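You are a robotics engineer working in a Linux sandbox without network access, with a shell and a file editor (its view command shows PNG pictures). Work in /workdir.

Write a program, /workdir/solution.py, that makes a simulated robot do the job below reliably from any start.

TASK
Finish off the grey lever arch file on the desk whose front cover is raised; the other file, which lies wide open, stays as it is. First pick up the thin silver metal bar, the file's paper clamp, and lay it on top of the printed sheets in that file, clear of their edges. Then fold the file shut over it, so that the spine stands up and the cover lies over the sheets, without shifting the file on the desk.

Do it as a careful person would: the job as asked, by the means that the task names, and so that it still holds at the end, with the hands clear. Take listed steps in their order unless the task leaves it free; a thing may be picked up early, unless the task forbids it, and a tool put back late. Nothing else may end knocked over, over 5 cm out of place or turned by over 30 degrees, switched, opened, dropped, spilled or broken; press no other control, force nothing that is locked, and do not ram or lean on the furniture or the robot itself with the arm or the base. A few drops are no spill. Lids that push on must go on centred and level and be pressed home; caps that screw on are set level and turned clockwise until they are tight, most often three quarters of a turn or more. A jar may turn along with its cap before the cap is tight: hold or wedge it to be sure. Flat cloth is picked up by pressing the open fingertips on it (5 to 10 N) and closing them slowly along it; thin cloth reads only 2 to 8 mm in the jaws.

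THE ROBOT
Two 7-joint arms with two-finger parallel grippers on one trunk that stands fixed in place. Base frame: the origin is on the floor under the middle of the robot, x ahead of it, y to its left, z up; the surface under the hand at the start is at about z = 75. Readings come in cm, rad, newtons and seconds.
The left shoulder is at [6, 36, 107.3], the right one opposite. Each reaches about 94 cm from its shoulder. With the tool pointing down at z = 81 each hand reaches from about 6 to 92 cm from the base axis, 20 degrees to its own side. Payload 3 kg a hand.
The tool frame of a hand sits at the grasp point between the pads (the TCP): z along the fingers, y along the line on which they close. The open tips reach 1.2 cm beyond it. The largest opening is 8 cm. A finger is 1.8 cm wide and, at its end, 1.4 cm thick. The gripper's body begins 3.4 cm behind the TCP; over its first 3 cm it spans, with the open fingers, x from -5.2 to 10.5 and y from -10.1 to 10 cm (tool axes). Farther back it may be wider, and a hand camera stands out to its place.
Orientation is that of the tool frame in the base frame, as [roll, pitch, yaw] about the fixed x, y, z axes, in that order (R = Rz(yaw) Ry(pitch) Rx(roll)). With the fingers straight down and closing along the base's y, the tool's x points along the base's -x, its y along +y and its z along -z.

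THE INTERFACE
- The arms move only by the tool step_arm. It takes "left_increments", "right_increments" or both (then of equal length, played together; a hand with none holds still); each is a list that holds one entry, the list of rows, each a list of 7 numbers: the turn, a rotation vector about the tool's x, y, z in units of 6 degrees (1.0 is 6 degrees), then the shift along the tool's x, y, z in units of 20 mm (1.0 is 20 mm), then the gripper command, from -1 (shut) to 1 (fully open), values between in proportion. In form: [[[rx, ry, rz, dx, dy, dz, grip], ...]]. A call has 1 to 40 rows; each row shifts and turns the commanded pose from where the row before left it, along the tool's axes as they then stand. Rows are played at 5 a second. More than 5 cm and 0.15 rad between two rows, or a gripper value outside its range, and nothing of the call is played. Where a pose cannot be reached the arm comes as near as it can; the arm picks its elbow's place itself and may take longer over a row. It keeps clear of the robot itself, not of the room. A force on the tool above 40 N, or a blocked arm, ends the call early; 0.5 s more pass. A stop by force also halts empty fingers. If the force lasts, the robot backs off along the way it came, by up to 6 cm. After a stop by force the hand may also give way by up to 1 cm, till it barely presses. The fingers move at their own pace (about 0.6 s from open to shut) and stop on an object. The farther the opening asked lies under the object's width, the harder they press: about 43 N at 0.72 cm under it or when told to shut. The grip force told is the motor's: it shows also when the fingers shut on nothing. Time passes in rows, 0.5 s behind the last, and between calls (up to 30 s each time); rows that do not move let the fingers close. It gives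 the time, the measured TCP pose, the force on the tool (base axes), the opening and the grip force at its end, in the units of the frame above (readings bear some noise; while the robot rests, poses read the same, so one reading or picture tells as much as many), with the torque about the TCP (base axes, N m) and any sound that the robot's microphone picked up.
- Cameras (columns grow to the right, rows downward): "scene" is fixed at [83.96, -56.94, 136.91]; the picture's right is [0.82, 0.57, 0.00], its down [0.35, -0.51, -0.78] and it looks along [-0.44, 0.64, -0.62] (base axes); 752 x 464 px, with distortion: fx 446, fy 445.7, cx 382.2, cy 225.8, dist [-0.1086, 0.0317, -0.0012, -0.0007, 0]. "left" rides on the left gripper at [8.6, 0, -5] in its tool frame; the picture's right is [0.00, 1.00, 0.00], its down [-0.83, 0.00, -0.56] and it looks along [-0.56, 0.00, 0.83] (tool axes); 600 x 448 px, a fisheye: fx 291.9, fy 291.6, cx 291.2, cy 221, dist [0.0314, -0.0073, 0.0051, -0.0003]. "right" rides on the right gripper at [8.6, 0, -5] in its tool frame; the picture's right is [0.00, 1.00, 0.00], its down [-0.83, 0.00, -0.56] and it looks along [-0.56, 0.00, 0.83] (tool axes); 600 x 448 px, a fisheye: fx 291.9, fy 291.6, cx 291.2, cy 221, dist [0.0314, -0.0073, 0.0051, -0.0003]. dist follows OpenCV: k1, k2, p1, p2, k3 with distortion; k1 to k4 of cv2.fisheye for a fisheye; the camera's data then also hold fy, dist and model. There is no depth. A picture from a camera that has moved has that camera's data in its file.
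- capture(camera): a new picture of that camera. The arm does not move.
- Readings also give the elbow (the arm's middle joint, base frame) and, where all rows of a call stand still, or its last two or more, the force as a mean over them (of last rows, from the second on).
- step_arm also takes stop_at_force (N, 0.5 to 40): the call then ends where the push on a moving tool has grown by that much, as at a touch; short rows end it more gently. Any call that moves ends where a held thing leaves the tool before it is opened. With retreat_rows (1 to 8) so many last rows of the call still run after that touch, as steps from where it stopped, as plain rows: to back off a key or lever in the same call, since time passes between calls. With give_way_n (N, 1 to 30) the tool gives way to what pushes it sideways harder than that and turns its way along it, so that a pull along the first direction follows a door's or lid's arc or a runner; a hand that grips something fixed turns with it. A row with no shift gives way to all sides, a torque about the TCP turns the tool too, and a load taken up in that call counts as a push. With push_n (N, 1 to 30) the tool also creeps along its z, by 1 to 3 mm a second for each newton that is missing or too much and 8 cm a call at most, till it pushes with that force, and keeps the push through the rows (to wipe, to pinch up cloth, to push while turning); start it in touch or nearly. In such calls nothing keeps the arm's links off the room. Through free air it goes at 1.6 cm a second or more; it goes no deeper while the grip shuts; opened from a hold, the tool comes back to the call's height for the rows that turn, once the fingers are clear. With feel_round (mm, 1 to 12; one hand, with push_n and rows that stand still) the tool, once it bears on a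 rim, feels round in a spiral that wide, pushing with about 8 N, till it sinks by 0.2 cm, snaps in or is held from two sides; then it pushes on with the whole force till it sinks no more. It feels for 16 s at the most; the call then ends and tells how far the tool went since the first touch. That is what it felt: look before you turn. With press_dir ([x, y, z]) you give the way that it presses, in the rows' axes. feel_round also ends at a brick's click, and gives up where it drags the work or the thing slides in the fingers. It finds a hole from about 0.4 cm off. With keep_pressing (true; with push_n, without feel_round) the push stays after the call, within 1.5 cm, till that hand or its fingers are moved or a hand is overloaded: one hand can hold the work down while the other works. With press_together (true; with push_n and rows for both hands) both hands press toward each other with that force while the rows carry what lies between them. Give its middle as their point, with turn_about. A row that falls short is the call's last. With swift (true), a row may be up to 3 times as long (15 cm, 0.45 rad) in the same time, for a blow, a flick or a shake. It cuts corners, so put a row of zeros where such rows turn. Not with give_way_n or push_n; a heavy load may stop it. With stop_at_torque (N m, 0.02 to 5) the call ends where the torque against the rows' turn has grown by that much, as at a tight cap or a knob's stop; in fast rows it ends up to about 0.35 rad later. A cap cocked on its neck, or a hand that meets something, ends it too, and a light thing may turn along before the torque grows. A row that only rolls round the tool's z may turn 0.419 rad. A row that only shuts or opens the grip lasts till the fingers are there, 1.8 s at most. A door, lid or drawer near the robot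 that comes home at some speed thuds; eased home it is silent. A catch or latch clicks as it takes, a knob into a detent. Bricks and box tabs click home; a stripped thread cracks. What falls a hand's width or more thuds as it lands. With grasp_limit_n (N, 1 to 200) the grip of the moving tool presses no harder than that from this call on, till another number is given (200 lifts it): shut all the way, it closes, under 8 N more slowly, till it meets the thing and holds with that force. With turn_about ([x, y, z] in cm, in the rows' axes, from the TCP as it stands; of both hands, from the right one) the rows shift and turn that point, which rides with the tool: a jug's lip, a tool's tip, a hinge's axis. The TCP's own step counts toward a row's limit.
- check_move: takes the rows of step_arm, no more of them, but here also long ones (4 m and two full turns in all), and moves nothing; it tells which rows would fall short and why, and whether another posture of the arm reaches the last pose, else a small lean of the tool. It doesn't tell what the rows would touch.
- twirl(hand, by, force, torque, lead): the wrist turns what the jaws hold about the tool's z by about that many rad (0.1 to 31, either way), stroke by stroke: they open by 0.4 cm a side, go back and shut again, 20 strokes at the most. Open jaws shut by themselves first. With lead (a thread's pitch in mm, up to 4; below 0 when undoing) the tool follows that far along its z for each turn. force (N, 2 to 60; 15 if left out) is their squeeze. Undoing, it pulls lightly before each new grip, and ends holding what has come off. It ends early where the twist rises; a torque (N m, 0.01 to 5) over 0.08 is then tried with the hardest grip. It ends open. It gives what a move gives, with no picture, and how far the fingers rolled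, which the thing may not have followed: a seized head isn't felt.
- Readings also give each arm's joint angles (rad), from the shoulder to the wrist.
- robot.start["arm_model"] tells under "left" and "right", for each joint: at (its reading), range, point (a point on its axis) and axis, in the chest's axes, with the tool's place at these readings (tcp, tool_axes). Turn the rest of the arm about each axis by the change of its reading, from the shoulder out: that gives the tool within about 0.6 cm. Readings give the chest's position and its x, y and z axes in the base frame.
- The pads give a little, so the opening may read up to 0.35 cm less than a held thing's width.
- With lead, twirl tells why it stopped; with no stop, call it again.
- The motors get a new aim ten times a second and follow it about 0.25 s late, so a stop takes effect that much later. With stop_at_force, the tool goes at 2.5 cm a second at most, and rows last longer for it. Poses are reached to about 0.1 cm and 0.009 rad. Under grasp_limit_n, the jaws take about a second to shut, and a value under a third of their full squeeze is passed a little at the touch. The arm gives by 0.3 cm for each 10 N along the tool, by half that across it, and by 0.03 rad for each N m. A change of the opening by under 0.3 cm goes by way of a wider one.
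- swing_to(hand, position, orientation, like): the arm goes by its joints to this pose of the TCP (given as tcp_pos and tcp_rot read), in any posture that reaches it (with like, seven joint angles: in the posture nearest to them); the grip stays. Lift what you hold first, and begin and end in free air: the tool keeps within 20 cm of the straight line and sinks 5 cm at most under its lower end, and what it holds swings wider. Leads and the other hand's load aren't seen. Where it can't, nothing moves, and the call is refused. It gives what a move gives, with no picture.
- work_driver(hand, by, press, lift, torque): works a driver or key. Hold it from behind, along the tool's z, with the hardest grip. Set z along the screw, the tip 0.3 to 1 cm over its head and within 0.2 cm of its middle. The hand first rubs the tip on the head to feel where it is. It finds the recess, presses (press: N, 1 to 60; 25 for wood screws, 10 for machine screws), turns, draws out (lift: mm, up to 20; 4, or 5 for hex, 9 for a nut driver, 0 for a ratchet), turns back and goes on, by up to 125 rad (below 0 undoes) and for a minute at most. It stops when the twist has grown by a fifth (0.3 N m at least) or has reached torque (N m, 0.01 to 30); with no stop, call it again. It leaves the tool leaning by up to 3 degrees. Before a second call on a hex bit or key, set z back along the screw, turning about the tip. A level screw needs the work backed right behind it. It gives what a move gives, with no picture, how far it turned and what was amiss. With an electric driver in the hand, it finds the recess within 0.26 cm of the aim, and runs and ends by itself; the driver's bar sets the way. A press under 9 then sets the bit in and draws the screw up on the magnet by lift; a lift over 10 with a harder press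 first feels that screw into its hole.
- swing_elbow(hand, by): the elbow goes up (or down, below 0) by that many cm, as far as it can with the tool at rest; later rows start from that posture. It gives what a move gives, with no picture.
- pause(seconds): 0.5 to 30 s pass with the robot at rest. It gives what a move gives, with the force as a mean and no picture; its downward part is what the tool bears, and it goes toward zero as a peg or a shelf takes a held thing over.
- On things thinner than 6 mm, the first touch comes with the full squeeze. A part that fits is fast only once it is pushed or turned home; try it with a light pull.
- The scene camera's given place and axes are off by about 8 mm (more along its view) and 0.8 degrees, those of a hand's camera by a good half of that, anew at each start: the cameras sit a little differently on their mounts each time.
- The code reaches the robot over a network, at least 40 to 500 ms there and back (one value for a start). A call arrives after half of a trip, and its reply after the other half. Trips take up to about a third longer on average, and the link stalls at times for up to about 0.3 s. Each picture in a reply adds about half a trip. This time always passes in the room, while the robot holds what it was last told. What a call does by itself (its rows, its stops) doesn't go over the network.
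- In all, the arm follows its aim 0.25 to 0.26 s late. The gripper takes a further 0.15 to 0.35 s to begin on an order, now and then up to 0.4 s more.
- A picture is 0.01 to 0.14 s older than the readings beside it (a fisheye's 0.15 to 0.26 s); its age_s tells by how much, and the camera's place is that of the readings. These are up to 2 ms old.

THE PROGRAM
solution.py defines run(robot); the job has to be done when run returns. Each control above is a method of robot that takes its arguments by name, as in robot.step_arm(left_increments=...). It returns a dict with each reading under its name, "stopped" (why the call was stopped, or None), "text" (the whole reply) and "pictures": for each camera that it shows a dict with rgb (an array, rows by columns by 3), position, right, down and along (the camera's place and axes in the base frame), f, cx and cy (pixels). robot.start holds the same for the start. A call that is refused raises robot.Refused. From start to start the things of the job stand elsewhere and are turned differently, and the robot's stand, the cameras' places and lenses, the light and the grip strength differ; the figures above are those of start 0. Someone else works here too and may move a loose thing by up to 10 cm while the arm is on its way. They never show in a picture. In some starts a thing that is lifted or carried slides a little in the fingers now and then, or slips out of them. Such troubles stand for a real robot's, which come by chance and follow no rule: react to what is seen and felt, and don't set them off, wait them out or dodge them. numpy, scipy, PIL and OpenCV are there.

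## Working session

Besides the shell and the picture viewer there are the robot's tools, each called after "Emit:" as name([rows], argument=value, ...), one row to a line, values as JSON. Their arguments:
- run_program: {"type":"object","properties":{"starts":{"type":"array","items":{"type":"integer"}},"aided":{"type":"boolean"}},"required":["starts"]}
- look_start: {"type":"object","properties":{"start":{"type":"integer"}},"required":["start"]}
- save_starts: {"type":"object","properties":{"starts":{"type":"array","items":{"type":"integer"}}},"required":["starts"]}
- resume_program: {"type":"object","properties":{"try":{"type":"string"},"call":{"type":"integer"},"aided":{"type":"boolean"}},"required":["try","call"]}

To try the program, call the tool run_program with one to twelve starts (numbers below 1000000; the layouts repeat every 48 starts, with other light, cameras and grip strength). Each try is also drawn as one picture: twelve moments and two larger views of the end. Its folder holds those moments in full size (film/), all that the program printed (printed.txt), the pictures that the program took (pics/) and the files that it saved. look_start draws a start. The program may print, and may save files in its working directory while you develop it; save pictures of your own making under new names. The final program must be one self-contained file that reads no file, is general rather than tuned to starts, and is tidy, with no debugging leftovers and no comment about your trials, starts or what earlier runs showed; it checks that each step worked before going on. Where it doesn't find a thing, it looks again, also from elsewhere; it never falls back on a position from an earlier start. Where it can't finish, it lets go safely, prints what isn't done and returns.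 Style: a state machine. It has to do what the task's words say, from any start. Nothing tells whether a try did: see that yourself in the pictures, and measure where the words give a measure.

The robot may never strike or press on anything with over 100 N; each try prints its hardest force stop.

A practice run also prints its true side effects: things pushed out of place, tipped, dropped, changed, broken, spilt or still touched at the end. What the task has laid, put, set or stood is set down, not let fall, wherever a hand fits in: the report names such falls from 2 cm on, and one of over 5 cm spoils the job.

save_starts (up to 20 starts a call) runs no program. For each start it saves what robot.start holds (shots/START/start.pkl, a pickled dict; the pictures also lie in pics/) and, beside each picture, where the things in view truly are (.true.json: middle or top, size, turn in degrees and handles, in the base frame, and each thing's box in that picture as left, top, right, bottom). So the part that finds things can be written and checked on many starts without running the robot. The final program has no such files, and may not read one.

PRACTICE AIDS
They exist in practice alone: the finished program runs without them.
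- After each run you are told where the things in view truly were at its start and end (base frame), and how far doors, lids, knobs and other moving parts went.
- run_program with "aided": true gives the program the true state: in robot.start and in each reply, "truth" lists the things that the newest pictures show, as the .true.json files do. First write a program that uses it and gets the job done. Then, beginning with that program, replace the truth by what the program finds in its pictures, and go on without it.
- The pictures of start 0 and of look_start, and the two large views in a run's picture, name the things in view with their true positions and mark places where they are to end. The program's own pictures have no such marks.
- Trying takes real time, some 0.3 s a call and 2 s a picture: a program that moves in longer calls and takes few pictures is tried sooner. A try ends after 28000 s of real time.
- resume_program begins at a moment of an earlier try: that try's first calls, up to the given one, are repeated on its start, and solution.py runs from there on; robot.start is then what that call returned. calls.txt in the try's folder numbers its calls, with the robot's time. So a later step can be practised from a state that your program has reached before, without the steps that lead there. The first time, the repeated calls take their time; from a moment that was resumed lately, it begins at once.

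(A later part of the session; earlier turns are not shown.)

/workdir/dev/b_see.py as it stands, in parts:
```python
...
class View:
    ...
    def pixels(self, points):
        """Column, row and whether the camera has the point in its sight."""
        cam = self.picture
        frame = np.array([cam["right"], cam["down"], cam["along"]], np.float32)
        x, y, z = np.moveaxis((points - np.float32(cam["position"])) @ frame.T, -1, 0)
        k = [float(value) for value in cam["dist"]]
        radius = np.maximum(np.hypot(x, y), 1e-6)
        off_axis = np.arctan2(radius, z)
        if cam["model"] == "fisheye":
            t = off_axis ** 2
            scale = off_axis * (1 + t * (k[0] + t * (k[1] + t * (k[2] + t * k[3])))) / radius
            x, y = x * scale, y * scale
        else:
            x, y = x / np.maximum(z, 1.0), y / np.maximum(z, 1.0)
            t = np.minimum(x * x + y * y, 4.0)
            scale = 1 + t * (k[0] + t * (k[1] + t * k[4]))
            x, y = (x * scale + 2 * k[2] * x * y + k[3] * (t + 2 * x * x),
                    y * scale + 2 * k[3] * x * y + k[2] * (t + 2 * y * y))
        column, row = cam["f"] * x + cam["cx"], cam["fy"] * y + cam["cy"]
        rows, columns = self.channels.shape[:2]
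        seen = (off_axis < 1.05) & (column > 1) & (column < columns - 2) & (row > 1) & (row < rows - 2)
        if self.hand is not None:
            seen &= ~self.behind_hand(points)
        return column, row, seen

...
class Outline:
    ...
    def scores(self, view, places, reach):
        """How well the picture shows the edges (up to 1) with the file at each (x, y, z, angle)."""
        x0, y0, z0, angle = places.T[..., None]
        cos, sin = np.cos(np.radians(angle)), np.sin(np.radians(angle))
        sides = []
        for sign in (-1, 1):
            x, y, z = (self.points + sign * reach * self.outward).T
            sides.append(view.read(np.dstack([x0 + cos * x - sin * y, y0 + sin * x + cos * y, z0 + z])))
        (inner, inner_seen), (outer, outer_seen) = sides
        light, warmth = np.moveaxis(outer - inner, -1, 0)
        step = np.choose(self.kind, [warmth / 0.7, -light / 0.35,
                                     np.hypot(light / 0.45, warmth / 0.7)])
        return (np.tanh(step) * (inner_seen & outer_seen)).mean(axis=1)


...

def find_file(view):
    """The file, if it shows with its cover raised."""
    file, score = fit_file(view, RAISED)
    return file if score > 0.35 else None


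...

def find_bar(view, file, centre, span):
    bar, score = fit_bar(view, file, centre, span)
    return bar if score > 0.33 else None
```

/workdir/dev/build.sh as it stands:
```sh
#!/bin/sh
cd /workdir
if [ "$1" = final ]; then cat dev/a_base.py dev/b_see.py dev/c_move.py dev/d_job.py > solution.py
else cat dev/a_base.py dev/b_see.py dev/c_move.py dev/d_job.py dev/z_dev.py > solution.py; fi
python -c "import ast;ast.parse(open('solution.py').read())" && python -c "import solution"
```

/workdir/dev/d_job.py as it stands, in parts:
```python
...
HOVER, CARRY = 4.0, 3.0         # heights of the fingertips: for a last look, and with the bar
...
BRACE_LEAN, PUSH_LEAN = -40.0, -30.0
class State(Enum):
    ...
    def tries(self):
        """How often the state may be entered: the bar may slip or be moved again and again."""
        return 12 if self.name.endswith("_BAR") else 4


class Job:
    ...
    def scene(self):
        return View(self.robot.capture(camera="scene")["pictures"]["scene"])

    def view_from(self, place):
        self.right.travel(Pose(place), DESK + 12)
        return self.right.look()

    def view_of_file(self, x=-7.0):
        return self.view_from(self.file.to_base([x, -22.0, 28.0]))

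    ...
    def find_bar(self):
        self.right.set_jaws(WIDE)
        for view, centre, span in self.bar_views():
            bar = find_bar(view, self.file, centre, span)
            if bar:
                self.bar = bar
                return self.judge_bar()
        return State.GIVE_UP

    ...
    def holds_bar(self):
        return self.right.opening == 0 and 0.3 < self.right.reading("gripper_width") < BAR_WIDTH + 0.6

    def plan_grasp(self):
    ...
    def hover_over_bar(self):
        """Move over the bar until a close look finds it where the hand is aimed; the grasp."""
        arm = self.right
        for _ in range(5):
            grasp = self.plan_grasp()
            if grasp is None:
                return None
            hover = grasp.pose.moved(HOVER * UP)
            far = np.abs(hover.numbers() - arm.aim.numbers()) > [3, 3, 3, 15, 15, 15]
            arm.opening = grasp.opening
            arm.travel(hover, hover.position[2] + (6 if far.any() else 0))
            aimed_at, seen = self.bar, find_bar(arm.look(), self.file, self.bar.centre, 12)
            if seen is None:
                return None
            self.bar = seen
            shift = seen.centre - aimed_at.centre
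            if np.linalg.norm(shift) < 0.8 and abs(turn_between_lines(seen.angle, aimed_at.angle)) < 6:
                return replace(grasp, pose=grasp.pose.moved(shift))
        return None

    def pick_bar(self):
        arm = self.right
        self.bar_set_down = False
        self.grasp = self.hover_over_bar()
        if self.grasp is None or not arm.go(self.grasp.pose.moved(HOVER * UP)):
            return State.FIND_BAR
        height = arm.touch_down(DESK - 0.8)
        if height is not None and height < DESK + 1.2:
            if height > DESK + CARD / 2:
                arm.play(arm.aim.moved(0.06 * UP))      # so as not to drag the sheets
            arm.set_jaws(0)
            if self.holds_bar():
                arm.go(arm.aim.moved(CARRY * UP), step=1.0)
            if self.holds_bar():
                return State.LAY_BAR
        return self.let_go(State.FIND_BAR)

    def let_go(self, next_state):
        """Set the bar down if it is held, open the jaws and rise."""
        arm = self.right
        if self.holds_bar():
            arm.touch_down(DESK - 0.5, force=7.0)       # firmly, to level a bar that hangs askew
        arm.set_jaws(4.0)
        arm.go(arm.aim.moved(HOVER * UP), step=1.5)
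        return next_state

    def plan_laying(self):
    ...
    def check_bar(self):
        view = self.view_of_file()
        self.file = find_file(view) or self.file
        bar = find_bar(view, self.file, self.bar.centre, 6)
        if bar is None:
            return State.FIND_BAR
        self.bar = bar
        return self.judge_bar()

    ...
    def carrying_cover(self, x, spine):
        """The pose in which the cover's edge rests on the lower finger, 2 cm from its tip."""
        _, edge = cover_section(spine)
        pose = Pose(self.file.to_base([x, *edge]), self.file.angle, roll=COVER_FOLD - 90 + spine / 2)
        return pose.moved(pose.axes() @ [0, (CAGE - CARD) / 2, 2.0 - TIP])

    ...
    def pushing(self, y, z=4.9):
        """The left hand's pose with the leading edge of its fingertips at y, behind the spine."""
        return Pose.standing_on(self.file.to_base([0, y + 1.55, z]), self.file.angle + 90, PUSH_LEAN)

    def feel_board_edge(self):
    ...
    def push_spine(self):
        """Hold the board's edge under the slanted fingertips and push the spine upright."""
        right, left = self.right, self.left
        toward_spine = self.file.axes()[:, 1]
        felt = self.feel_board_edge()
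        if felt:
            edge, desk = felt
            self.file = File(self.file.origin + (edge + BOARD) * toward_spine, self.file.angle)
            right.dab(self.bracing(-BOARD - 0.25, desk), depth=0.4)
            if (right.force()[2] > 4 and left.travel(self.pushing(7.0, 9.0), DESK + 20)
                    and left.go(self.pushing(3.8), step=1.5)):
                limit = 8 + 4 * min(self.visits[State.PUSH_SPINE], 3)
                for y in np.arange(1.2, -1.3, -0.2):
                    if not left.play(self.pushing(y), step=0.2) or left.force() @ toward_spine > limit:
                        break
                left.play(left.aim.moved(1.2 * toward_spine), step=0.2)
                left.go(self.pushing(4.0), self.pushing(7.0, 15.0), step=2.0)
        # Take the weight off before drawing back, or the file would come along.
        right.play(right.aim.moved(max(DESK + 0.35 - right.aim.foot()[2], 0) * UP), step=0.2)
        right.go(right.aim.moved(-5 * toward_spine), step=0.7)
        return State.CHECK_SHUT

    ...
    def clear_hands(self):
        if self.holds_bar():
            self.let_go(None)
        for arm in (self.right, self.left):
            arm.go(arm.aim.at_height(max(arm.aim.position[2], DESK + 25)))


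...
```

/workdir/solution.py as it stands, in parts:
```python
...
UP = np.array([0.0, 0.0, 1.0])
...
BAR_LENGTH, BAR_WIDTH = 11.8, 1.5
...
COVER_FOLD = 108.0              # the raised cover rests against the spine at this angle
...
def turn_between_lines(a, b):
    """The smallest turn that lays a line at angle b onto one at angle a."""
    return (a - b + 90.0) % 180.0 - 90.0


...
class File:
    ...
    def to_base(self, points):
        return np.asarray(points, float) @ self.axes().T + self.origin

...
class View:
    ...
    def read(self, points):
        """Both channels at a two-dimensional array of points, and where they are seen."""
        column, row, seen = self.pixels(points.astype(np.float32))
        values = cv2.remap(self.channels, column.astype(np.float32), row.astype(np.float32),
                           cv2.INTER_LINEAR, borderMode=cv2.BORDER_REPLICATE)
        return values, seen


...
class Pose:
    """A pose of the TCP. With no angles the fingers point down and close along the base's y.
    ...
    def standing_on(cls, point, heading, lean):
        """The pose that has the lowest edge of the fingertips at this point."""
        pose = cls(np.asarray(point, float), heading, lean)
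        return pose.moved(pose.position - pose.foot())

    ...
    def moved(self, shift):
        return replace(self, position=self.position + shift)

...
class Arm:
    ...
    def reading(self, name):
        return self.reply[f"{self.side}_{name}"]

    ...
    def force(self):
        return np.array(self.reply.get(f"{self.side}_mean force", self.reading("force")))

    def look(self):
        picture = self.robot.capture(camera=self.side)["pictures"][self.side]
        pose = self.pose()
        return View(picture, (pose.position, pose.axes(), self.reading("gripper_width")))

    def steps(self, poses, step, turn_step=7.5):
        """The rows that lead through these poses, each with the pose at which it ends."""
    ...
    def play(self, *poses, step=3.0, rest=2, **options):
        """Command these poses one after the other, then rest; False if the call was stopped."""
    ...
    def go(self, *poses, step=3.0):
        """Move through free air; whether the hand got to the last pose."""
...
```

```bash
cd /workdir && dev/build.sh final && wc -l solution.py && awk 'length>100{print FILENAME": "FNR": "length}' solution.py; python - <<'EOF'
import ast,re,collections
src=open('/workdir/solution.py').read()
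t=ast.parse(src)
names=[]
for n in ast.walk(t):
    if isinstance(n,(ast.FunctionDef,ast.ClassDef)): names.append(n.name)
for n in t.body:
    if isinstance(n,ast.Assign):
        names+= [x.id for tg in n.targets for x in ast.walk(tg) if isinstance(x,ast.Name)]
    if isinstance(n,(ast.Import,ast.ImportFrom)): names+=[a.asname or a.name for a in n.names]
print([n for n in names if len(re.findall(r'\b'+n+r'\b',src))<2])
print(re.findall(r'.*(?:open\(|print\().*',src))
EOF
sed -n '/# -* the job/,$p' solution.py | sed -n 1,75p
```

```text
788 solution.py
solution.py: 126: 103
solution.py: 194: 104
solution.py: 581: 102
solution.py: 605: 103
solution.py: 678: 101
solution.py: 722: 101
solution.py: 757: 103
['pick_bar', 'lay_bar', 'check_bar', 'lower_cover', 'check_cover', 'push_spine', 'check_shut']
['            print(f"The robot refused a call: {refusal}")', '        print("Not done: " + "; ".join(self.undone) if self.undone else "Done.")']
# ---------------------------------------------------------------- the job

PARKED_LEFT = np.array([44.0, 48.0, 111.0])
LOOKOUTS = [np.array(place, float) for place in
            [(50, -24, 106), (70, -27, 100), (42, -40, 100), (62, -45, 98), (38, -22, 100)]]
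HOVER, CARRY = 4.0, 3.0         # heights of the fingertips: for a last look, and with the bar
BAR_PLACE_Y = -17.0             # on the sheets, with the hand clear of the arches
CAGE = 3.0                      # the opening in which the cover's edge rides loosely
BRACE_LEAN, PUSH_LEAN = -40.0, -30.0


class State(Enum):
    FIND_FILE = auto()
    FIND_BAR = auto()
    PICK_BAR = auto()
    LAY_BAR = auto()
    CHECK_BAR = auto()
    LOWER_COVER = auto()
    CHECK_COVER = auto()
    PUSH_SPINE = auto()
    CHECK_SHUT = auto()
    DONE = auto()
    GIVE_UP = auto()

    def tries(self):
        """How often the state may be entered: the bar may slip or be moved again and again."""
        return 12 if self.name.endswith("_BAR") else 4


class Job:
    """Each state has a method of its name, which returns the next state."""

    def __init__(self, robot):
        self.robot = robot
        self.right, self.left = Arm(robot, "right"), Arm(robot, "left")
        self.file = self.bar = self.grasp = None
        self.lookouts = list(LOOKOUTS)
        self.bar_set_down = False
        self.visits = Counter()
        self.undone = ["the bar is not laid on the sheets", "the file is not shut"]

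    def run(self):
        state = State.FIND_FILE
        try:
            while state not in (State.DONE, State.GIVE_UP):
                self.visits[state] += 1
                if self.visits[state] > state.tries():
                    break
                state = getattr(self, state.name.lower())()
        except self.robot.Refused as refusal:
            print(f"The robot refused a call: {refusal}")
        self.clear_hands()
        print("Not done: " + "; ".join(self.undone) if self.undone else "Done.")

    # ---- looking

    def scene(self):
        return View(self.robot.capture(camera="scene")["pictures"]["scene"])

    def view_from(self, place):
        self.right.travel(Pose(place), DESK + 12)
        return self.right.look()

    def view_of_file(self, x=-7.0):
        return self.view_from(self.file.to_base([x, -22.0, 28.0]))

    def find_file(self):
        self.left.travel(Pose(PARKED_LEFT), PARKED_LEFT[2])
        for place in LOOKOUTS:
            self.file = find_file(self.view_from(place)) or find_file(self.scene())
            if self.file:
                self.file = find_file(self.view_of_file())
            if self.file:
                return State.FIND_BAR
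        return State.GIVE_UP
```

```bash
cd /workdir && python - <<'EOF'
import re
def sub(path, pairs):
    s=open(path).read()
    for a,b in pairs:
        assert a in s, a
        s=s.replace(a,b)
    open(path,'w').write(s)
sub('dev/b_see.py',[
('''        seen = (off_axis < 1.05) & (column > 1) & (column < columns - 2) & (row > 1) & (row < rows - 2)
''','''        seen = (column > 1) & (column < columns - 2) & (row > 1) & (row < rows - 2)
        seen &= off_axis < 1.05
'''),
('''            sides.append(view.read(np.dstack([x0 + cos * x - sin * y, y0 + sin * x + cos * y, z0 + z])))
''','''            points = np.dstack([x0 + cos * x - sin * y, y0 + sin * x + cos * y, z0 + z])
            sides.append(view.read(points))
'''),
('def find_file(view):','def spot_file(view):'),
('def find_bar(view, file, centre, span):\n','def spot_bar(view, file, centre, span):\n    """The bar, if it shows near this centre."""\n'),
])
sub('dev/d_job.py',[
('find_file(self.view_from(place)) or find_file(self.scene())','spot_file(self.view_from(place)) or spot_file(self.scene())'),
('find_file(self.view_of_file())','spot_file(self.view_of_file())'),
('find_file(view) or','spot_file(view) or'),
('= find_bar(view,','= spot_bar(view,'),
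('find_bar(arm.look()','spot_bar(arm.look()'),
('''        return self.right.opening == 0 and 0.3 < self.right.reading("gripper_width") < BAR_WIDTH + 0.6
''','''        width = self.right.reading("gripper_width")
        return self.right.opening == 0 and 0.3 < width < BAR_WIDTH + 0.6
'''),
('''            shift = seen.centre - aimed_at.centre
            if np.linalg.norm(shift) < 0.8 and abs(turn_between_lines(seen.angle, aimed_at.angle)) < 6:
''','''            shift = seen.centre - aimed_at.centre
            turn = turn_between_lines(seen.angle, aimed_at.angle)
            if np.linalg.norm(shift) < 0.8 and abs(turn) < 6:
'''),
('''        pose = Pose(self.file.to_base([x, *edge]), self.file.angle, roll=COVER_FOLD - 90 + spine / 2)
''','''        roll = COVER_FOLD - 90 + spine / 2
        pose = Pose(self.file.to_base([x, *edge]), self.file.angle, roll=roll)
'''),
('''        return Pose.standing_on(self.file.to_base([0, y + 1.55, z]), self.file.angle + 90, PUSH_LEAN)
''','''        foot = self.file.to_base([0, y + 1.55, z])
        return Pose.standing_on(foot, self.file.angle + 90, PUSH_LEAN)
'''),
('''                    if not left.play(self.pushing(y), step=0.2) or left.force() @ toward_spine > limit:
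                        break
''','''                    moved = left.play(self.pushing(y), step=0.2)
                    if not moved or left.force() @ toward_spine > limit:
                        break
'''),
('''    """Each state has a method of its name, which returns the next state."""
''','''    """The state machine: each state has a method, which returns the next state."""
'''),
('''        state = State.FIND_FILE
        try:
            while state not in (State.DONE, State.GIVE_UP):
                self.visits[state] += 1
                if self.visits[state] > state.tries():
                    break
                state = getattr(self, state.name.lower())()
''','''        steps = {State.FIND_FILE: self.find_file,
                 State.FIND_BAR: self.find_bar,
                 State.PICK_BAR: self.pick_bar,
                 State.LAY_BAR: self.lay_bar,
                 State.CHECK_BAR: self.check_bar,
                 State.LOWER_COVER: self.lower_cover,
                 State.CHECK_COVER: self.check_cover,
                 State.PUSH_SPINE: self.push_spine,
                 State.CHECK_SHUT: self.check_shut}
        state = State.FIND_FILE
        try:
            while state in steps and self.visits[state] < state.tries():
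                self.visits[state] += 1
                state = steps[state]()
'''),
('''    def let_go(self, next_state):
        """Set the bar down if it is held, open the jaws and rise."""''','''    def let_go(self):
        """Set the bar down if it is held, open the jaws and rise."""'''),
('''        arm.go(arm.aim.moved(HOVER * UP), step=1.5)
        return next_state
''','''        arm.go(arm.aim.moved(HOVER * UP), step=1.5)
'''),
('''                return State.LAY_BAR
        return self.let_go(State.FIND_BAR)
''','''                return State.LAY_BAR
        self.let_go()
        return State.FIND_BAR
'''),
('''            return self.let_go(State.FIND_BAR)
''','''            self.let_go()
            return State.FIND_BAR
'''),
('self.let_go(None)','self.let_go()'),
])
EOF
dev/build.sh final && awk 'length>100{print FNR": "length}' solution.py; grep -n "let_go\|find_bar(\|find_file(" solution.py; dev/build.sh
```

```text
550:    def find_file(self):
573:    def find_bar(self):
636:        self.let_go()
639:    def let_go(self):
662:            self.let_go()
672:            self.let_go()
799:            self.let_go()
```

Emit:
run_program(starts=[70,103,156,200,265,323,341,400])

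```text
start 70: the program ran to its end; ended at 170 s after 84 calls; force stops 0; side effects: none; picture: runs/018_start70/film.png
truly, at the start (base frame, cm): paper compressor bar middle [67.4, -26.4, 75.2], turned -4.0 degrees; voucher file posts top [72.0, 6.2, 75.3], turned -90.0 degrees; voucher file spine middle [72.4, 24.6, 75.1], turned to 0.0 degrees (shut 90.0, open 0.0); compressor bar far jaw middle [67.5, -25.3, 75.6], slid to 0.06 (shut 0.0, open -0.2); voucher file cover middle [72.0, 23.7, 88.7], turned to 108.0 degrees (shut 101.0, open 0.0); compressor bar near jaw middle [67.3, -27.5, 75.6], slid to 0.06 (shut 0.0, open -0.2); cash voucher middle [72.5, 7.1, 75.4], its own corners [[57.9, 16.8, 75.3], [57.6, -4.2, 75.3], [87.3, -4.7, 75.3], [87.6, 16.3, 75.3]], 100% lying open; cash voucher middle [71.9, 7.2, 75.3], its own corners [[57.0, 16.7, 75.3], [57.1, -4.3, 75.3], [86.8, -4.2, 75.3], [86.7, 16.8, 75.3]], 100% lying open; cash voucher middle [72.2, 7.3, 75.3], its own corners [[57.5, 17.1, 75.3], [57.2, -3.9, 75.3], [86.9, -4.4, 75.3], [87.2, 16.6, 75.3]], 100% lying open; voucher file middle [72.0, 7.0, 77.6], turned -90.0 degrees; voucher file lever middle [68.9, 17.1, 76.8], turned to -0.0 degrees (shut 0.0, open 68.0); voucher file arches middle [72.0, 18.6, 78.7], turned to -0.0 degrees (shut 0.0, open 25.0)
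truly, at the end (base frame, cm): paper compressor bar middle [67.4, -26.4, 75.2], turned -4.0 degrees; voucher file posts top [72.0, 6.2, 75.3], turned -90.0 degrees; voucher file spine middle [72.4, 24.6, 75.1], turned to 0.0 degrees (shut 90.0, open 0.0); compressor bar far jaw middle [67.5, -25.3, 75.6], slid to 0.06 (shut 0.0, open -0.2); compressor bar near jaw middle [67.3, -27.5, 75.6], slid to 0.06 (shut 0.0, open -0.2); cash voucher middle [72.5, 7.1, 75.4], its own corners [[57.9, 16.8, 75.3], [57.6, -4.2, 75.3], [87.3, -4.7, 75.3], [87.6, 16.3, 75.3]], 100% lying open; cash voucher middle [71.9, 7.2, 75.3], its own corners [[57.0, 16.7, 75.3], [57.1, -4.3, 75.3], [86.8, -4.2, 75.3], [86.7, 16.8, 75.3]], 100% lying open; cash voucher middle [72.2, 7.3, 75.3], its own corners [[57.5, 17.1, 75.3], [57.2, -3.9, 75.3], [86.9, -4.4, 75.3], [87.2, 16.6, 75.3]], 100% lying open; voucher file middle [72.0, 7.0, 77.6], turned -90.0 degrees; voucher file cover middle [72.0, 23.7, 88.7], turned to 108.0 degrees (shut 101.0, open 0.0)
truly, parts that move: voucher file spine turns from 90 (shut) to 0 (open) degrees: 0 at the start, 0 to 0 on the way, 0 at the end; compressor bar far jaw slides from 0 (shut) to -2 (open) mm: 0.6 at the start, 0.6 to 0.6 on the way, 0.6 at the end; voucher file cover turns from 101 (shut) to 0 (open) degrees: 108 at the start, 108 to 108 on the way, 108 at the end; compressor bar near jaw slides from 0 (shut) to -2 (open) mm: 0.6 at the start, 0.6 to 0.6 on the way, 0.6 at the end; voucher file lever turns from 0 (shut) to 68 (open) degrees: -0 at the start, -0 to -0 on the way, -0 at the end; voucher file arches turns from 0 (shut) to 25 (open) degrees: -0 at the start, -0 to -0 on the way, -0 at the end; top desk pedestal drawer slides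 from 0 (shut) to 455 (open) mm: 0 at the start, 0 to 0 on the way, 0 at the end
find_file find_bar pick_bar find_bar pick_bar find_bar pick_bar find_bar pick_bar find_bar pick_bar find_bar pick_bar find_bar pick_bar find_bar pick_bar find_bar pick_bar find_bar pick_bar find_bar pick_bar find_bar pick_bar | Not done: the bar is not laid on the sheets; the file is not shut

start 103: the program ran to its end; ended at 175 s after 62 calls; force stops 0; side effects: none; picture: runs/018_start103/film.png
truly, at the start (base frame, cm): paper compressor bar middle [61.4, -37.1, 75.2], turned 54.0 degrees; voucher file posts top [62.0, 1.2, 75.3], turned -90.0 degrees; voucher file spine middle [62.4, 19.6, 75.1], turned to 0.0 degrees (shut 90.0, open 0.0); voucher file cover middle [62.0, 18.7, 88.7], turned to 108.0 degrees (shut 101.0, open 0.0); compressor bar far jaw middle [60.5, -36.5, 75.6], slid to 0.06 (shut 0.0, open -0.2); compressor bar near jaw middle [62.3, -37.7, 75.6], slid to 0.06 (shut 0.0, open -0.2); voucher file arches middle [62.0, 13.6, 78.7], turned to -0.0 degrees (shut 0.0, open 25.0); cash voucher middle [62.5, 2.0, 75.4], its own corners [[47.9, 11.7, 75.3], [47.6, -9.3, 75.3], [77.3, -9.7, 75.3], [77.6, 11.3, 75.3]], 100% lying open; cash voucher middle [61.9, 2.2, 75.3], its own corners [[47.0, 11.7, 75.3], [47.1, -9.3, 75.3], [76.8, -9.2, 75.3], [76.7, 11.8, 75.3]], 100% lying open; cash voucher middle [62.2, 2.3, 75.3], its own corners [[47.5, 12.0, 75.3], [47.2, -9.0, 75.3], [76.9, -9.4, 75.3], [77.2, 11.6, 75.3]], 100% lying open; voucher file lever middle [58.9, 12.1, 76.8], turned to -0.0 degrees (shut 0.0, open 68.0); voucher file middle [62.0, 1.9, 77.6], turned -90.0 degrees
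truly, at the end (base frame, cm): paper compressor bar middle [62.1, -1.0, 75.6], turned 89.0 degrees; voucher file posts top [62.0, 1.2, 75.3], turned -90.0 degrees; voucher file spine middle [62.5, 16.0, 78.7], turned to 91.8 degrees (shut 90.0, open 0.0); voucher file cover middle [62.0, 1.9, 78.8], turned to 101.7 degrees (shut 101.0, open 0.0); voucher file arches middle [62.1, 13.6, 78.7], turned to -0.0 degrees (shut 0.0, open 25.0); compressor bar far jaw middle [61.0, -1.0, 75.9], slid to 0.06 (shut 0.0, open -0.2); compressor bar near jaw middle [63.1, -1.1, 75.9], slid to 0.06 (shut 0.0, open -0.2); cash voucher middle [62.5, 2.1, 75.4], its own corners [[47.9, 11.9, 75.3], [47.5, -9.1, 75.3], [77.2, -9.8, 75.3], [77.6, 11.2, 75.3]], 100% lying open; cash voucher middle [61.9, 2.2, 75.3], its own corners [[47.1, 11.8, 75.3], [47.0, -9.2, 75.3], [76.7, -9.4, 75.3], [76.8, 11.6, 75.3]], 100% lying open; cash voucher middle [62.1, 2.3, 75.3], its own corners [[47.5, 12.2, 75.3], [47.0, -8.8, 75.3], [76.7, -9.5, 75.3], [77.2, 11.5, 75.3]], 100% lying open; voucher file middle [62.0, 1.9, 77.6], turned -90.0 degrees
truly, parts that move: voucher file spine turns from 90 (shut) to 0 (open) degrees: 0 at the start, 0 to 91.9 on the way, 91.8 at the end; voucher file cover turns from 101 (shut) to 0 (open) degrees: 108 at the start, 101.6 to 108 on the way, 101.7 at the end; compressor bar far jaw slides from 0 (shut) to -2 (open) mm: 0.6 at the start, 0.6 to 0.6 on the way, 0.6 at the end; compressor bar near jaw slides from 0 (shut) to -2 (open) mm: 0.6 at the start, 0.6 to 0.6 on the way, 0.6 at the end; voucher file arches turns from 0 (shut) to 25 (open) degrees: -0 at the start, -0 to -0 on the way, -0 at the end; voucher file lever turns from 0 (shut) to 68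 (open) degrees: -0 at the start, -0 to -0 on the way, -0 at the end; top desk pedestal drawer slides from 0 (shut) to 455 (open) mm: 0 at the start, 0 to 0 on the way, 0 at the end; middle desk pedestal drawer slides from 0 (shut) to 455 (open) mm: 0 at the start, 0 to 0 on the way, 0 at the end
find_file find_bar pick_bar lay_bar check_bar lower_cover check_cover push_spine check_shut | Done.

start 156: the program ran to its end; ended at 172 s after 65 calls; force stops 0; side effects: none; picture: runs/018_start156/film.png
truly, at the start (base frame, cm): paper compressor bar middle [53.9, -28.9, 75.2], turned 170.0 degrees; voucher file posts top [57.0, 1.2, 75.3], turned -90.0 degrees; voucher file spine middle [57.4, 19.6, 75.1], turned to 0.0 degrees (shut 90.0, open 0.0); voucher file cover middle [57.0, 18.7, 88.7], turned to 108.0 degrees (shut 101.0, open 0.0); voucher file arches middle [57.0, 13.6, 78.7], turned to -0.0 degrees (shut 0.0, open 25.0); compressor bar near jaw middle [54.1, -27.9, 75.6], slid to 0.06 (shut 0.0, open -0.2); voucher file lever middle [53.9, 12.1, 76.8], turned to -0.0 degrees (shut 0.0, open 68.0); compressor bar far jaw middle [53.7, -30.0, 75.6], slid to 0.06 (shut 0.0, open -0.2); cash voucher middle [57.5, 2.0, 75.4], its own corners [[42.9, 11.7, 75.3], [42.6, -9.3, 75.3], [72.3, -9.7, 75.3], [72.6, 11.3, 75.3]], 100% lying open; cash voucher middle [56.9, 2.2, 75.3], its own corners [[42.0, 11.7, 75.3], [42.1, -9.3, 75.3], [71.8, -9.2, 75.3], [71.7, 11.8, 75.3]], 100% lying open; cash voucher middle [57.2, 2.3, 75.3], its own corners [[42.5, 12.0, 75.3], [42.2, -9.0, 75.3], [71.9, -9.4, 75.3], [72.2, 11.6, 75.3]], 100% lying open; voucher file middle [57.0, 1.9, 77.6], turned -90.0 degrees
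truly, at the end (base frame, cm): voucher file posts top [57.2, 1.1, 75.3], turned -90.0 degrees; voucher file spine middle [57.7, 15.9, 78.7], turned to 91.0 degrees (shut 90.0, open 0.0); voucher file cover middle [57.2, 2.0, 78.8], turned to 102.5 degrees (shut 101.0, open 0.0); voucher file arches middle [57.3, 13.5, 78.7], turned to -0.0 degrees (shut 0.0, open 25.0); cash voucher middle [57.6, 1.9, 75.4], its own corners [[43.1, 11.8, 75.3], [42.5, -9.2, 75.3], [72.2, -9.9, 75.3], [72.7, 11.0, 75.3]], 100% lying open; voucher file middle [57.2, 1.9, 77.6], turned -90.0 degrees
truly, parts that move: voucher file spine turns from 90 (shut) to 0 (open) degrees: 0 at the start, 0 to 91 on the way, 91 at the end; voucher file cover turns from 101 (shut) to 0 (open) degrees: 108 at the start, 101.6 to 108 on the way, 102.5 at the end; voucher file arches turns from 0 (shut) to 25 (open) degrees: -0 at the start, -0 to -0 on the way, -0 at the end; compressor bar near jaw slides from 0 (shut) to -2 (open) mm: 0.6 at the start, 0.6 to 0.6 on the way, 0.6 at the end; voucher file lever turns from 0 (shut) to 68 (open) degrees: -0 at the start, -0 to -0 on the way, -0 at the end; compressor bar far jaw slides from 0 (shut) to -2 (open) mm: 0.6 at the start, 0.6 to 0.6 on the way, 0.6 at the end
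find_file find_bar pick_bar lay_bar check_bar lower_cover check_cover push_spine check_shut | Done.

start 200: the program ran to its end; ended at 170 s after 61 calls; force stops 0; side effects: none; picture: runs/018_start200/film.png
truly, at the start (base frame, cm): paper compressor bar middle [74.6, -21.1, 75.2], turned -47.0 degrees; voucher file posts top [47.0, -8.8, 75.3], turned -90.0 degrees; voucher file spine middle [47.4, 9.6, 75.1], turned to 0.0 degrees (shut 90.0, open 0.0); voucher file cover middle [47.0, 8.7, 88.7], turned to 108.0 degrees (shut 101.0, open 0.0); voucher file upper eyelet spring middle [47.2, 11.9, 78.9], slid to -0.0 (shut 0.0, open 0.2); voucher file lower eyelet spring middle [46.8, 11.9, 78.9], slid to 0.0 (shut 0.0, open 0.2); voucher file arches middle [47.0, 3.6, 78.7], turned to -0.0 degrees (shut 0.0, open 25.0); compressor bar near jaw middle [73.8, -21.8, 75.6], slid to 0.06 (shut 0.0, open -0.2); compressor bar far jaw middle [75.4, -20.4, 75.6], slid to 0.06 (shut 0.0, open -0.2); voucher file lever middle [43.9, 2.1, 76.8], turned to -0.0 degrees (shut 0.0, open 68.0); cash voucher middle [47.5, -8.0, 75.4], its own corners [[32.9, 1.7, 75.3], [32.6, -19.2, 75.3], [62.3, -19.7, 75.3], [62.6, 1.3, 75.3]], 100% lying open; cash voucher middle [47.2, -7.7, 75.3], its own corners [[32.5, 2.0, 75.3], [32.2, -19.0, 75.3], [61.9, -19.4, 75.3], [62.2, 1.6, 75.3]], 100% lying open; cash voucher middle [46.9, -7.8, 75.3], its own corners [[32.0, 1.7, 75.3], [32.1, -19.3, 75.3], [61.8, -19.2, 75.3], [61.7, 1.8, 75.3]], 100% lying open; voucher file middle [47.0, -8.1, 77.6], turned -90.0 degrees; lower front tray link middle [92.7, 22.9, 82.5], turned to 0.0 degrees (shut 0.0, open 39.0)
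truly, at the end (base frame, cm): voucher file posts top [47.0, -8.4, 75.3], turned -90.0 degrees; voucher file spine middle [47.4, 6.4, 78.7], turned to 91.0 degrees (shut 90.0, open 0.0); voucher file cover middle [47.0, -7.5, 78.8], turned to 102.5 degrees (shut 101.0, open 0.0); voucher file arches middle [47.0, 4.0, 78.7], turned to -0.0 degrees (shut 0.0, open 25.0); cash voucher middle [47.5, -7.7, 75.4], its own corners [[32.8, 2.1, 75.3], [32.5, -18.9, 75.3], [62.2, -19.4, 75.3], [62.5, 1.6, 75.3]], 100% lying open; voucher file middle [47.0, -7.7, 77.6], turned -90.0 degrees
truly, parts that move: voucher file spine turns from 90 (shut) to 0 (open) degrees: 0 at the start, 0 to 91 on the way, 91 at the end; voucher file cover turns from 101 (shut) to 0 (open) degrees: 108 at the start, 101.1 to 108 on the way, 102.5 at the end; voucher file upper eyelet spring slides from 0 (shut) to 2 (open) mm: -0 at the start, -0 to -0 on the way, -0 at the end; voucher file lower eyelet spring slides from 0 (shut) to 2 (open) mm: 0 at the start, 0 to 0 on the way, 0 at the end; voucher file arches turns from 0 (shut) to 25 (open) degrees: -0 at the start, -0 to -0 on the way, -0 at the end; compressor bar near jaw slides from 0 (shut) to -2 (open) mm: 0.6 at the start, 0.6 to 0.6 on the way, 0.6 at the end; compressor bar far jaw slides from 0 (shut) to -2 (open) mm: 0.6 at the start, 0.6 to 0.6 on the way, 0.6 at the end; voucher file lever turns from 0 (shut) to 68 (open) degrees: -0 at the start, -0 to -0 on the way, -0 at the end
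find_file find_bar pick_bar lay_bar check_bar lower_cover check_cover push_spine check_shut | Done.

start 265: the program ran to its end; ended at 155 s after 59 calls; force stops 0; side effects: none; picture: runs/018_start265/film.png
truly, at the start (base frame, cm): paper compressor bar middle [83.3, -11.1, 75.2], turned -103.0 degrees; voucher file posts top [52.0, -3.8, 75.3], turned -90.0 degrees; voucher file spine middle [52.4, 14.6, 75.1], turned to 0.0 degrees (shut 90.0, open 0.0); voucher file cover middle [52.0, 13.7, 88.7], turned to 108.0 degrees (shut 101.0, open 0.0); voucher file arches middle [52.0, 8.6, 78.7], turned to -0.0 degrees (shut 0.0, open 25.0); cash voucher middle [52.5, -2.9, 75.4], its own corners [[37.9, 6.8, 75.3], [37.6, -14.2, 75.3], [67.3, -14.7, 75.3], [67.6, 6.3, 75.3]], 100% lying open; cash voucher middle [52.2, -2.7, 75.3], its own corners [[37.5, 7.1, 75.3], [37.2, -13.9, 75.3], [66.9, -14.4, 75.3], [67.2, 6.6, 75.3]], 100% lying open; cash voucher middle [51.9, -2.8, 75.3], its own corners [[37.0, 6.7, 75.3], [37.1, -14.3, 75.3], [66.8, -14.2, 75.3], [66.7, 6.8, 75.3]], 100% lying open; voucher file middle [52.0, -3.0, 77.6], turned -90.0 degrees; voucher file lever middle [48.9, 7.1, 76.8], turned to -0.0 degrees (shut 0.0, open 68.0); compressor bar near jaw middle [82.3, -10.9, 75.6], slid to 0.06 (shut 0.0, open -0.2); compressor bar far jaw middle [84.3, -11.3, 75.6], slid to 0.06 (shut 0.0, open -0.2)
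truly, at the end (base frame, cm): voucher file posts top [52.0, -3.7, 75.3], turned -90.0 degrees; voucher file spine middle [52.5, 11.1, 78.7], turned to 91.0 degrees (shut 90.0, open 0.0); voucher file cover middle [52.0, -2.8, 78.8], turned to 102.5 degrees (shut 101.0, open 0.0); voucher file arches middle [52.1, 8.7, 78.7], turned to -0.0 degrees (shut 0.0, open 25.0); voucher file middle [52.0, -2.9, 77.6], turned -90.0 degrees
truly, parts that move: voucher file spine turns from 90 (shut) to 0 (open) degrees: 0 at the start, 0 to 91 on the way, 91 at the end; voucher file cover turns from 101 (shut) to 0 (open) degrees: 108 at the start, 101.6 to 108 on the way, 102.5 at the end; voucher file arches turns from 0 (shut) to 25 (open) degrees: -0 at the start, -0 to -0 on the way, -0 at the end; voucher file lever turns from 0 (shut) to 68 (open) degrees: -0 at the start, -0 to -0 on the way, -0 at the end; compressor bar near jaw slides from 0 (shut) to -2 (open) mm: 0.6 at the start, 0.6 to 0.6 on the way, 0.6 at the end; compressor bar far jaw slides from 0 (shut) to -2 (open) mm: 0.6 at the start, 0.6 to 0.6 on the way, 0.6 at the end; bill file lever turns from 0 (shut) to 68 (open) degrees: -0 at the start, -0 to -0 on the way, -0 at the end; bill file spine turns from 90 (shut) to 0 (open) degrees: 0 at the start, 0 to 0 on the way, 0 at the end
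find_file find_bar pick_bar lay_bar check_bar lower_cover check_cover push_spine check_shut | Done.

start 323: the program ran to its end; ended at 178 s after 64 calls; force stops 0; side effects: none; picture: runs/018_start323/film.png
truly, at the start (base frame, cm): paper compressor bar middle [82.8, -19.0, 75.2], turned 6.0 degrees; voucher file posts top [57.0, -8.8, 75.3], turned -90.0 degrees; voucher file spine middle [57.4, 9.6, 75.1], turned to 0.0 degrees (shut 90.0, open 0.0); voucher file cover middle [57.0, 8.7, 88.7], turned to 108.0 degrees (shut 101.0, open 0.0); voucher file arches middle [57.0, 3.6, 78.7], turned to -0.0 degrees (shut 0.0, open 25.0); voucher file lever middle [53.9, 2.1, 76.8], turned to -0.0 degrees (shut 0.0, open 68.0); cash voucher middle [56.9, -7.8, 75.3], its own corners [[42.0, 1.7, 75.3], [42.1, -19.3, 75.3], [71.8, -19.2, 75.3], [71.7, 1.8, 75.3]], 100% lying open; cash voucher middle [57.5, -8.0, 75.4], its own corners [[42.9, 1.7, 75.3], [42.6, -19.3, 75.3], [72.3, -19.7, 75.3], [72.6, 1.3, 75.3]], 100% lying open; cash voucher middle [57.2, -7.7, 75.3], its own corners [[42.5, 2.0, 75.3], [42.2, -19.0, 75.3], [71.9, -19.4, 75.3], [72.2, 1.6, 75.3]], 100% lying open; voucher file middle [57.0, -8.1, 77.6], turned -90.0 degrees
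truly, at the end (base frame, cm): voucher file posts top [57.0, -8.7, 75.3], turned -90.0 degrees; voucher file spine middle [57.5, 6.2, 78.7], turned to 91.0 degrees (shut 90.0, open 0.0); voucher file cover middle [57.0, -7.8, 78.8], turned to 102.5 degrees (shut 101.0, open 0.0); voucher file arches middle [57.1, 3.7, 78.7], turned to -0.0 degrees (shut 0.0, open 25.0); cash voucher middle [57.5, -7.8, 75.4], its own corners [[42.9, 2.0, 75.3], [42.5, -19.0, 75.3], [72.2, -19.6, 75.3], [72.6, 1.4, 75.3]], 100% lying open; voucher file middle [57.0, -7.9, 77.6], turned -90.0 degrees
truly, parts that move: voucher file spine turns from 90 (shut) to 0 (open) degrees: 0 at the start, 0 to 91 on the way, 91 at the end; voucher file cover turns from 101 (shut) to 0 (open) degrees: 108 at the start, 101.6 to 108 on the way, 102.5 at the end; voucher file arches turns from 0 (shut) to 25 (open) degrees: -0 at the start, -0 to -0 on the way, -0 at the end; voucher file lever turns from 0 (shut) to 68 (open) degrees: -0 at the start, -0 to -0 on the way, -0 at the end; compressor bar far jaw slides from 0 (shut) to -2 (open) mm: 0.6 at the start, 0.6 to 0.6 on the way, 0.6 at the end; compressor bar near jaw slides from 0 (shut) to -2 (open) mm: 0.6 at the start, 0.6 to 0.6 on the way, 0.6 at the end; bill file lever turns from 0 (shut) to 68 (open) degrees: -0 at the start, -0 to -0 on the way, -0 at the end; bill file spine turns from 90 (shut) to 0 (open) degrees: 0 at the start, 0 to 0 on the way, 0 at the end
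find_file find_bar pick_bar lay_bar check_bar lower_cover check_cover push_spine check_shut | Done.

start 341: the program ran to its end; ended at 181 s after 63 calls; force stops 0; side effects: none; picture: runs/018_start341/film.png
truly, at the start (base frame, cm): paper compressor bar middle [88.6, -19.4, 75.2], turned 25.0 degrees; voucher file posts top [62.0, -3.8, 75.3], turned -90.0 degrees; voucher file spine middle [62.4, 14.6, 75.1], turned to 0.0 degrees (shut 90.0, open 0.0); voucher file cover middle [62.0, 13.7, 88.7], turned to 108.0 degrees (shut 101.0, open 0.0); voucher file lower eyelet spring middle [61.8, 16.9, 78.9], slid to 0.0 (shut 0.0, open 0.2); voucher file upper eyelet spring middle [62.2, 16.9, 78.9], slid to -0.0 (shut 0.0, open 0.2); voucher file arches middle [62.0, 8.6, 78.7], turned to -0.0 degrees (shut 0.0, open 25.0); voucher file lever middle [58.9, 7.1, 76.8], turned to -0.0 degrees (shut 0.0, open 68.0); cash voucher middle [62.5, -3.0, 75.4], its own corners [[47.9, 6.7, 75.3], [47.6, -14.3, 75.3], [77.3, -14.7, 75.3], [77.6, 6.3, 75.3]], 100% lying open; cash voucher middle [61.9, -2.8, 75.3], its own corners [[47.0, 6.7, 75.3], [47.1, -14.3, 75.3], [76.8, -14.2, 75.3], [76.7, 6.8, 75.3]], 100% lying open; cash voucher middle [62.2, -2.7, 75.3], its own corners [[47.5, 7.0, 75.3], [47.2, -14.0, 75.3], [76.9, -14.4, 75.3], [77.2, 6.6, 75.3]], 100% lying open; voucher file middle [62.0, -3.1, 77.6], turned -90.0 degrees; compressor bar far jaw middle [88.1, -18.5, 75.6], slid to 0.06 (shut 0.0, open -0.2); compressor bar near jaw middle [89.1, -20.4, 75.6], slid to 0.06 (shut 0.0, open -0.2)
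truly, at the end (base frame, cm): voucher file posts top [61.9, -3.5, 75.3], turned -90.0 degrees; voucher file spine middle [62.2, 11.4, 78.7], turned to 91.0 degrees (shut 90.0, open 0.0); voucher file cover middle [61.9, -2.6, 78.8], turned to 102.5 degrees (shut 101.0, open 0.0); voucher file arches middle [61.9, 8.9, 78.7], turned to -0.0 degrees (shut 0.0, open 25.0); cash voucher middle [62.2, -2.7, 75.4], its own corners [[47.7, 7.4, 75.3], [47.0, -13.6, 75.3], [76.7, -14.7, 75.3], [77.4, 6.3, 75.3]], 100% lying open; voucher file middle [61.9, -2.7, 77.6], turned -90.0 degrees
truly, parts that move: voucher file spine turns from 90 (shut) to 0 (open) degrees: 0 at the start, 0 to 91 on the way, 91 at the end; voucher file cover turns from 101 (shut) to 0 (open) degrees: 108 at the start, 101.4 to 108 on the way, 102.5 at the end; voucher file lower eyelet spring slides from 0 (shut) to 2 (open) mm: 0 at the start, 0 to 0 on the way, 0 at the end; voucher file upper eyelet spring slides from 0 (shut) to 2 (open) mm: -0 at the start, -0 to -0 on the way, -0 at the end; voucher file arches turns from 0 (shut) to 25 (open) degrees: -0 at the start, -0 to -0 on the way, -0 at the end; voucher file lever turns from 0 (shut) to 68 (open) degrees: -0 at the start, -0 to -0 on the way, -0 at the end; compressor bar far jaw slides from 0 (shut) to -2 (open) mm: 0.6 at the start, 0.6 to 0.6 on the way, 0.6 at the end; compressor bar near jaw slides from 0 (shut) to -2 (open) mm: 0.6 at the start, 0.6 to 0.6 on the way, 0.6 at the end
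find_file find_bar pick_bar lay_bar check_bar lower_cover check_cover push_spine check_shut | Done.

start 400: the program ran to its end; ended at 196 s after 80 calls; force stops 0; side effects: none; picture: runs/018_start400/film.png
truly, at the start (base frame, cm): paper compressor bar middle [66.4, -28.3, 75.2], turned 125.0 degrees; voucher file posts top [62.0, 6.2, 75.3], turned -90.0 degrees; voucher file spine middle [62.4, 24.6, 75.1], turned to 0.0 degrees (shut 90.0, open 0.0); voucher file cover middle [62.0, 23.7, 88.7], turned to 108.0 degrees (shut 101.0, open 0.0); voucher file arches middle [62.0, 18.6, 78.7], turned to -0.0 degrees (shut 0.0, open 25.0); voucher file lever middle [58.9, 17.1, 76.8], turned to -0.0 degrees (shut 0.0, open 68.0); compressor bar far jaw middle [65.5, -28.9, 75.6], slid to 0.06 (shut 0.0, open -0.2); compressor bar near jaw middle [67.3, -27.7, 75.6], slid to 0.06 (shut 0.0, open -0.2); cash voucher middle [61.9, 7.2, 75.3], its own corners [[47.0, 16.7, 75.3], [47.1, -4.3, 75.3], [76.8, -4.2, 75.3], [76.7, 16.8, 75.3]], 100% lying open; cash voucher middle [62.5, 7.0, 75.4], its own corners [[47.9, 16.7, 75.3], [47.6, -4.3, 75.3], [77.3, -4.7, 75.3], [77.6, 16.3, 75.3]], 100% lying open; cash voucher middle [62.2, 7.3, 75.3], its own corners [[47.5, 17.0, 75.3], [47.2, -4.0, 75.3], [76.9, -4.4, 75.3], [77.2, 16.6, 75.3]], 100% lying open; voucher file middle [62.0, 6.9, 77.6], turned -90.0 degrees
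truly, at the end (base frame, cm): voucher file posts top [62.1, 6.4, 75.3], turned -90.0 degrees; voucher file spine middle [62.5, 21.2, 78.7], turned to 91.0 degrees (shut 90.0, open 0.0); voucher file cover middle [62.1, 7.2, 78.8], turned to 102.5 degrees (shut 101.0, open 0.0); voucher file arches middle [62.1, 18.8, 78.7], turned to -0.0 degrees (shut 0.0, open 25.0); cash voucher middle [62.5, 7.2, 75.4], its own corners [[48.0, 16.9, 75.3], [47.5, -4.1, 75.3], [77.2, -4.6, 75.3], [77.6, 16.4, 75.3]], 100% lying open; voucher file middle [62.1, 7.1, 77.6], turned -90.0 degrees
truly, parts that move: voucher file spine turns from 90 (shut) to 0 (open) degrees: 0 at the start, 0 to 91 on the way, 91 at the end; voucher file cover turns from 101 (shut) to 0 (open) degrees: 108 at the start, 101.6 to 108 on the way, 102.5 at the end; voucher file arches turns from 0 (shut) to 25 (open) degrees: -0 at the start, -0 to -0 on the way, -0 at the end; voucher file lever turns from 0 (shut) to 68 (open) degrees: -0 at the start, -0 to -0 on the way, -0 at the end; compressor bar far jaw slides from 0 (shut) to -2 (open) mm: 0.6 at the start, 0.6 to 0.6 on the way, 0.6 at the end; compressor bar near jaw slides from 0 (shut) to -2 (open) mm: 0.6 at the start, 0.6 to 0.6 on the way, 0.6 at the end; top desk pedestal drawer slides from 0 (shut) to 455 (open) mm: 0 at the start, 0 to 0 on the way, 0 at the end
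find_file find_bar pick_bar lay_bar find_bar pick_bar lay_bar check_bar lower_cover check_cover push_spine check_shut | Done.
```

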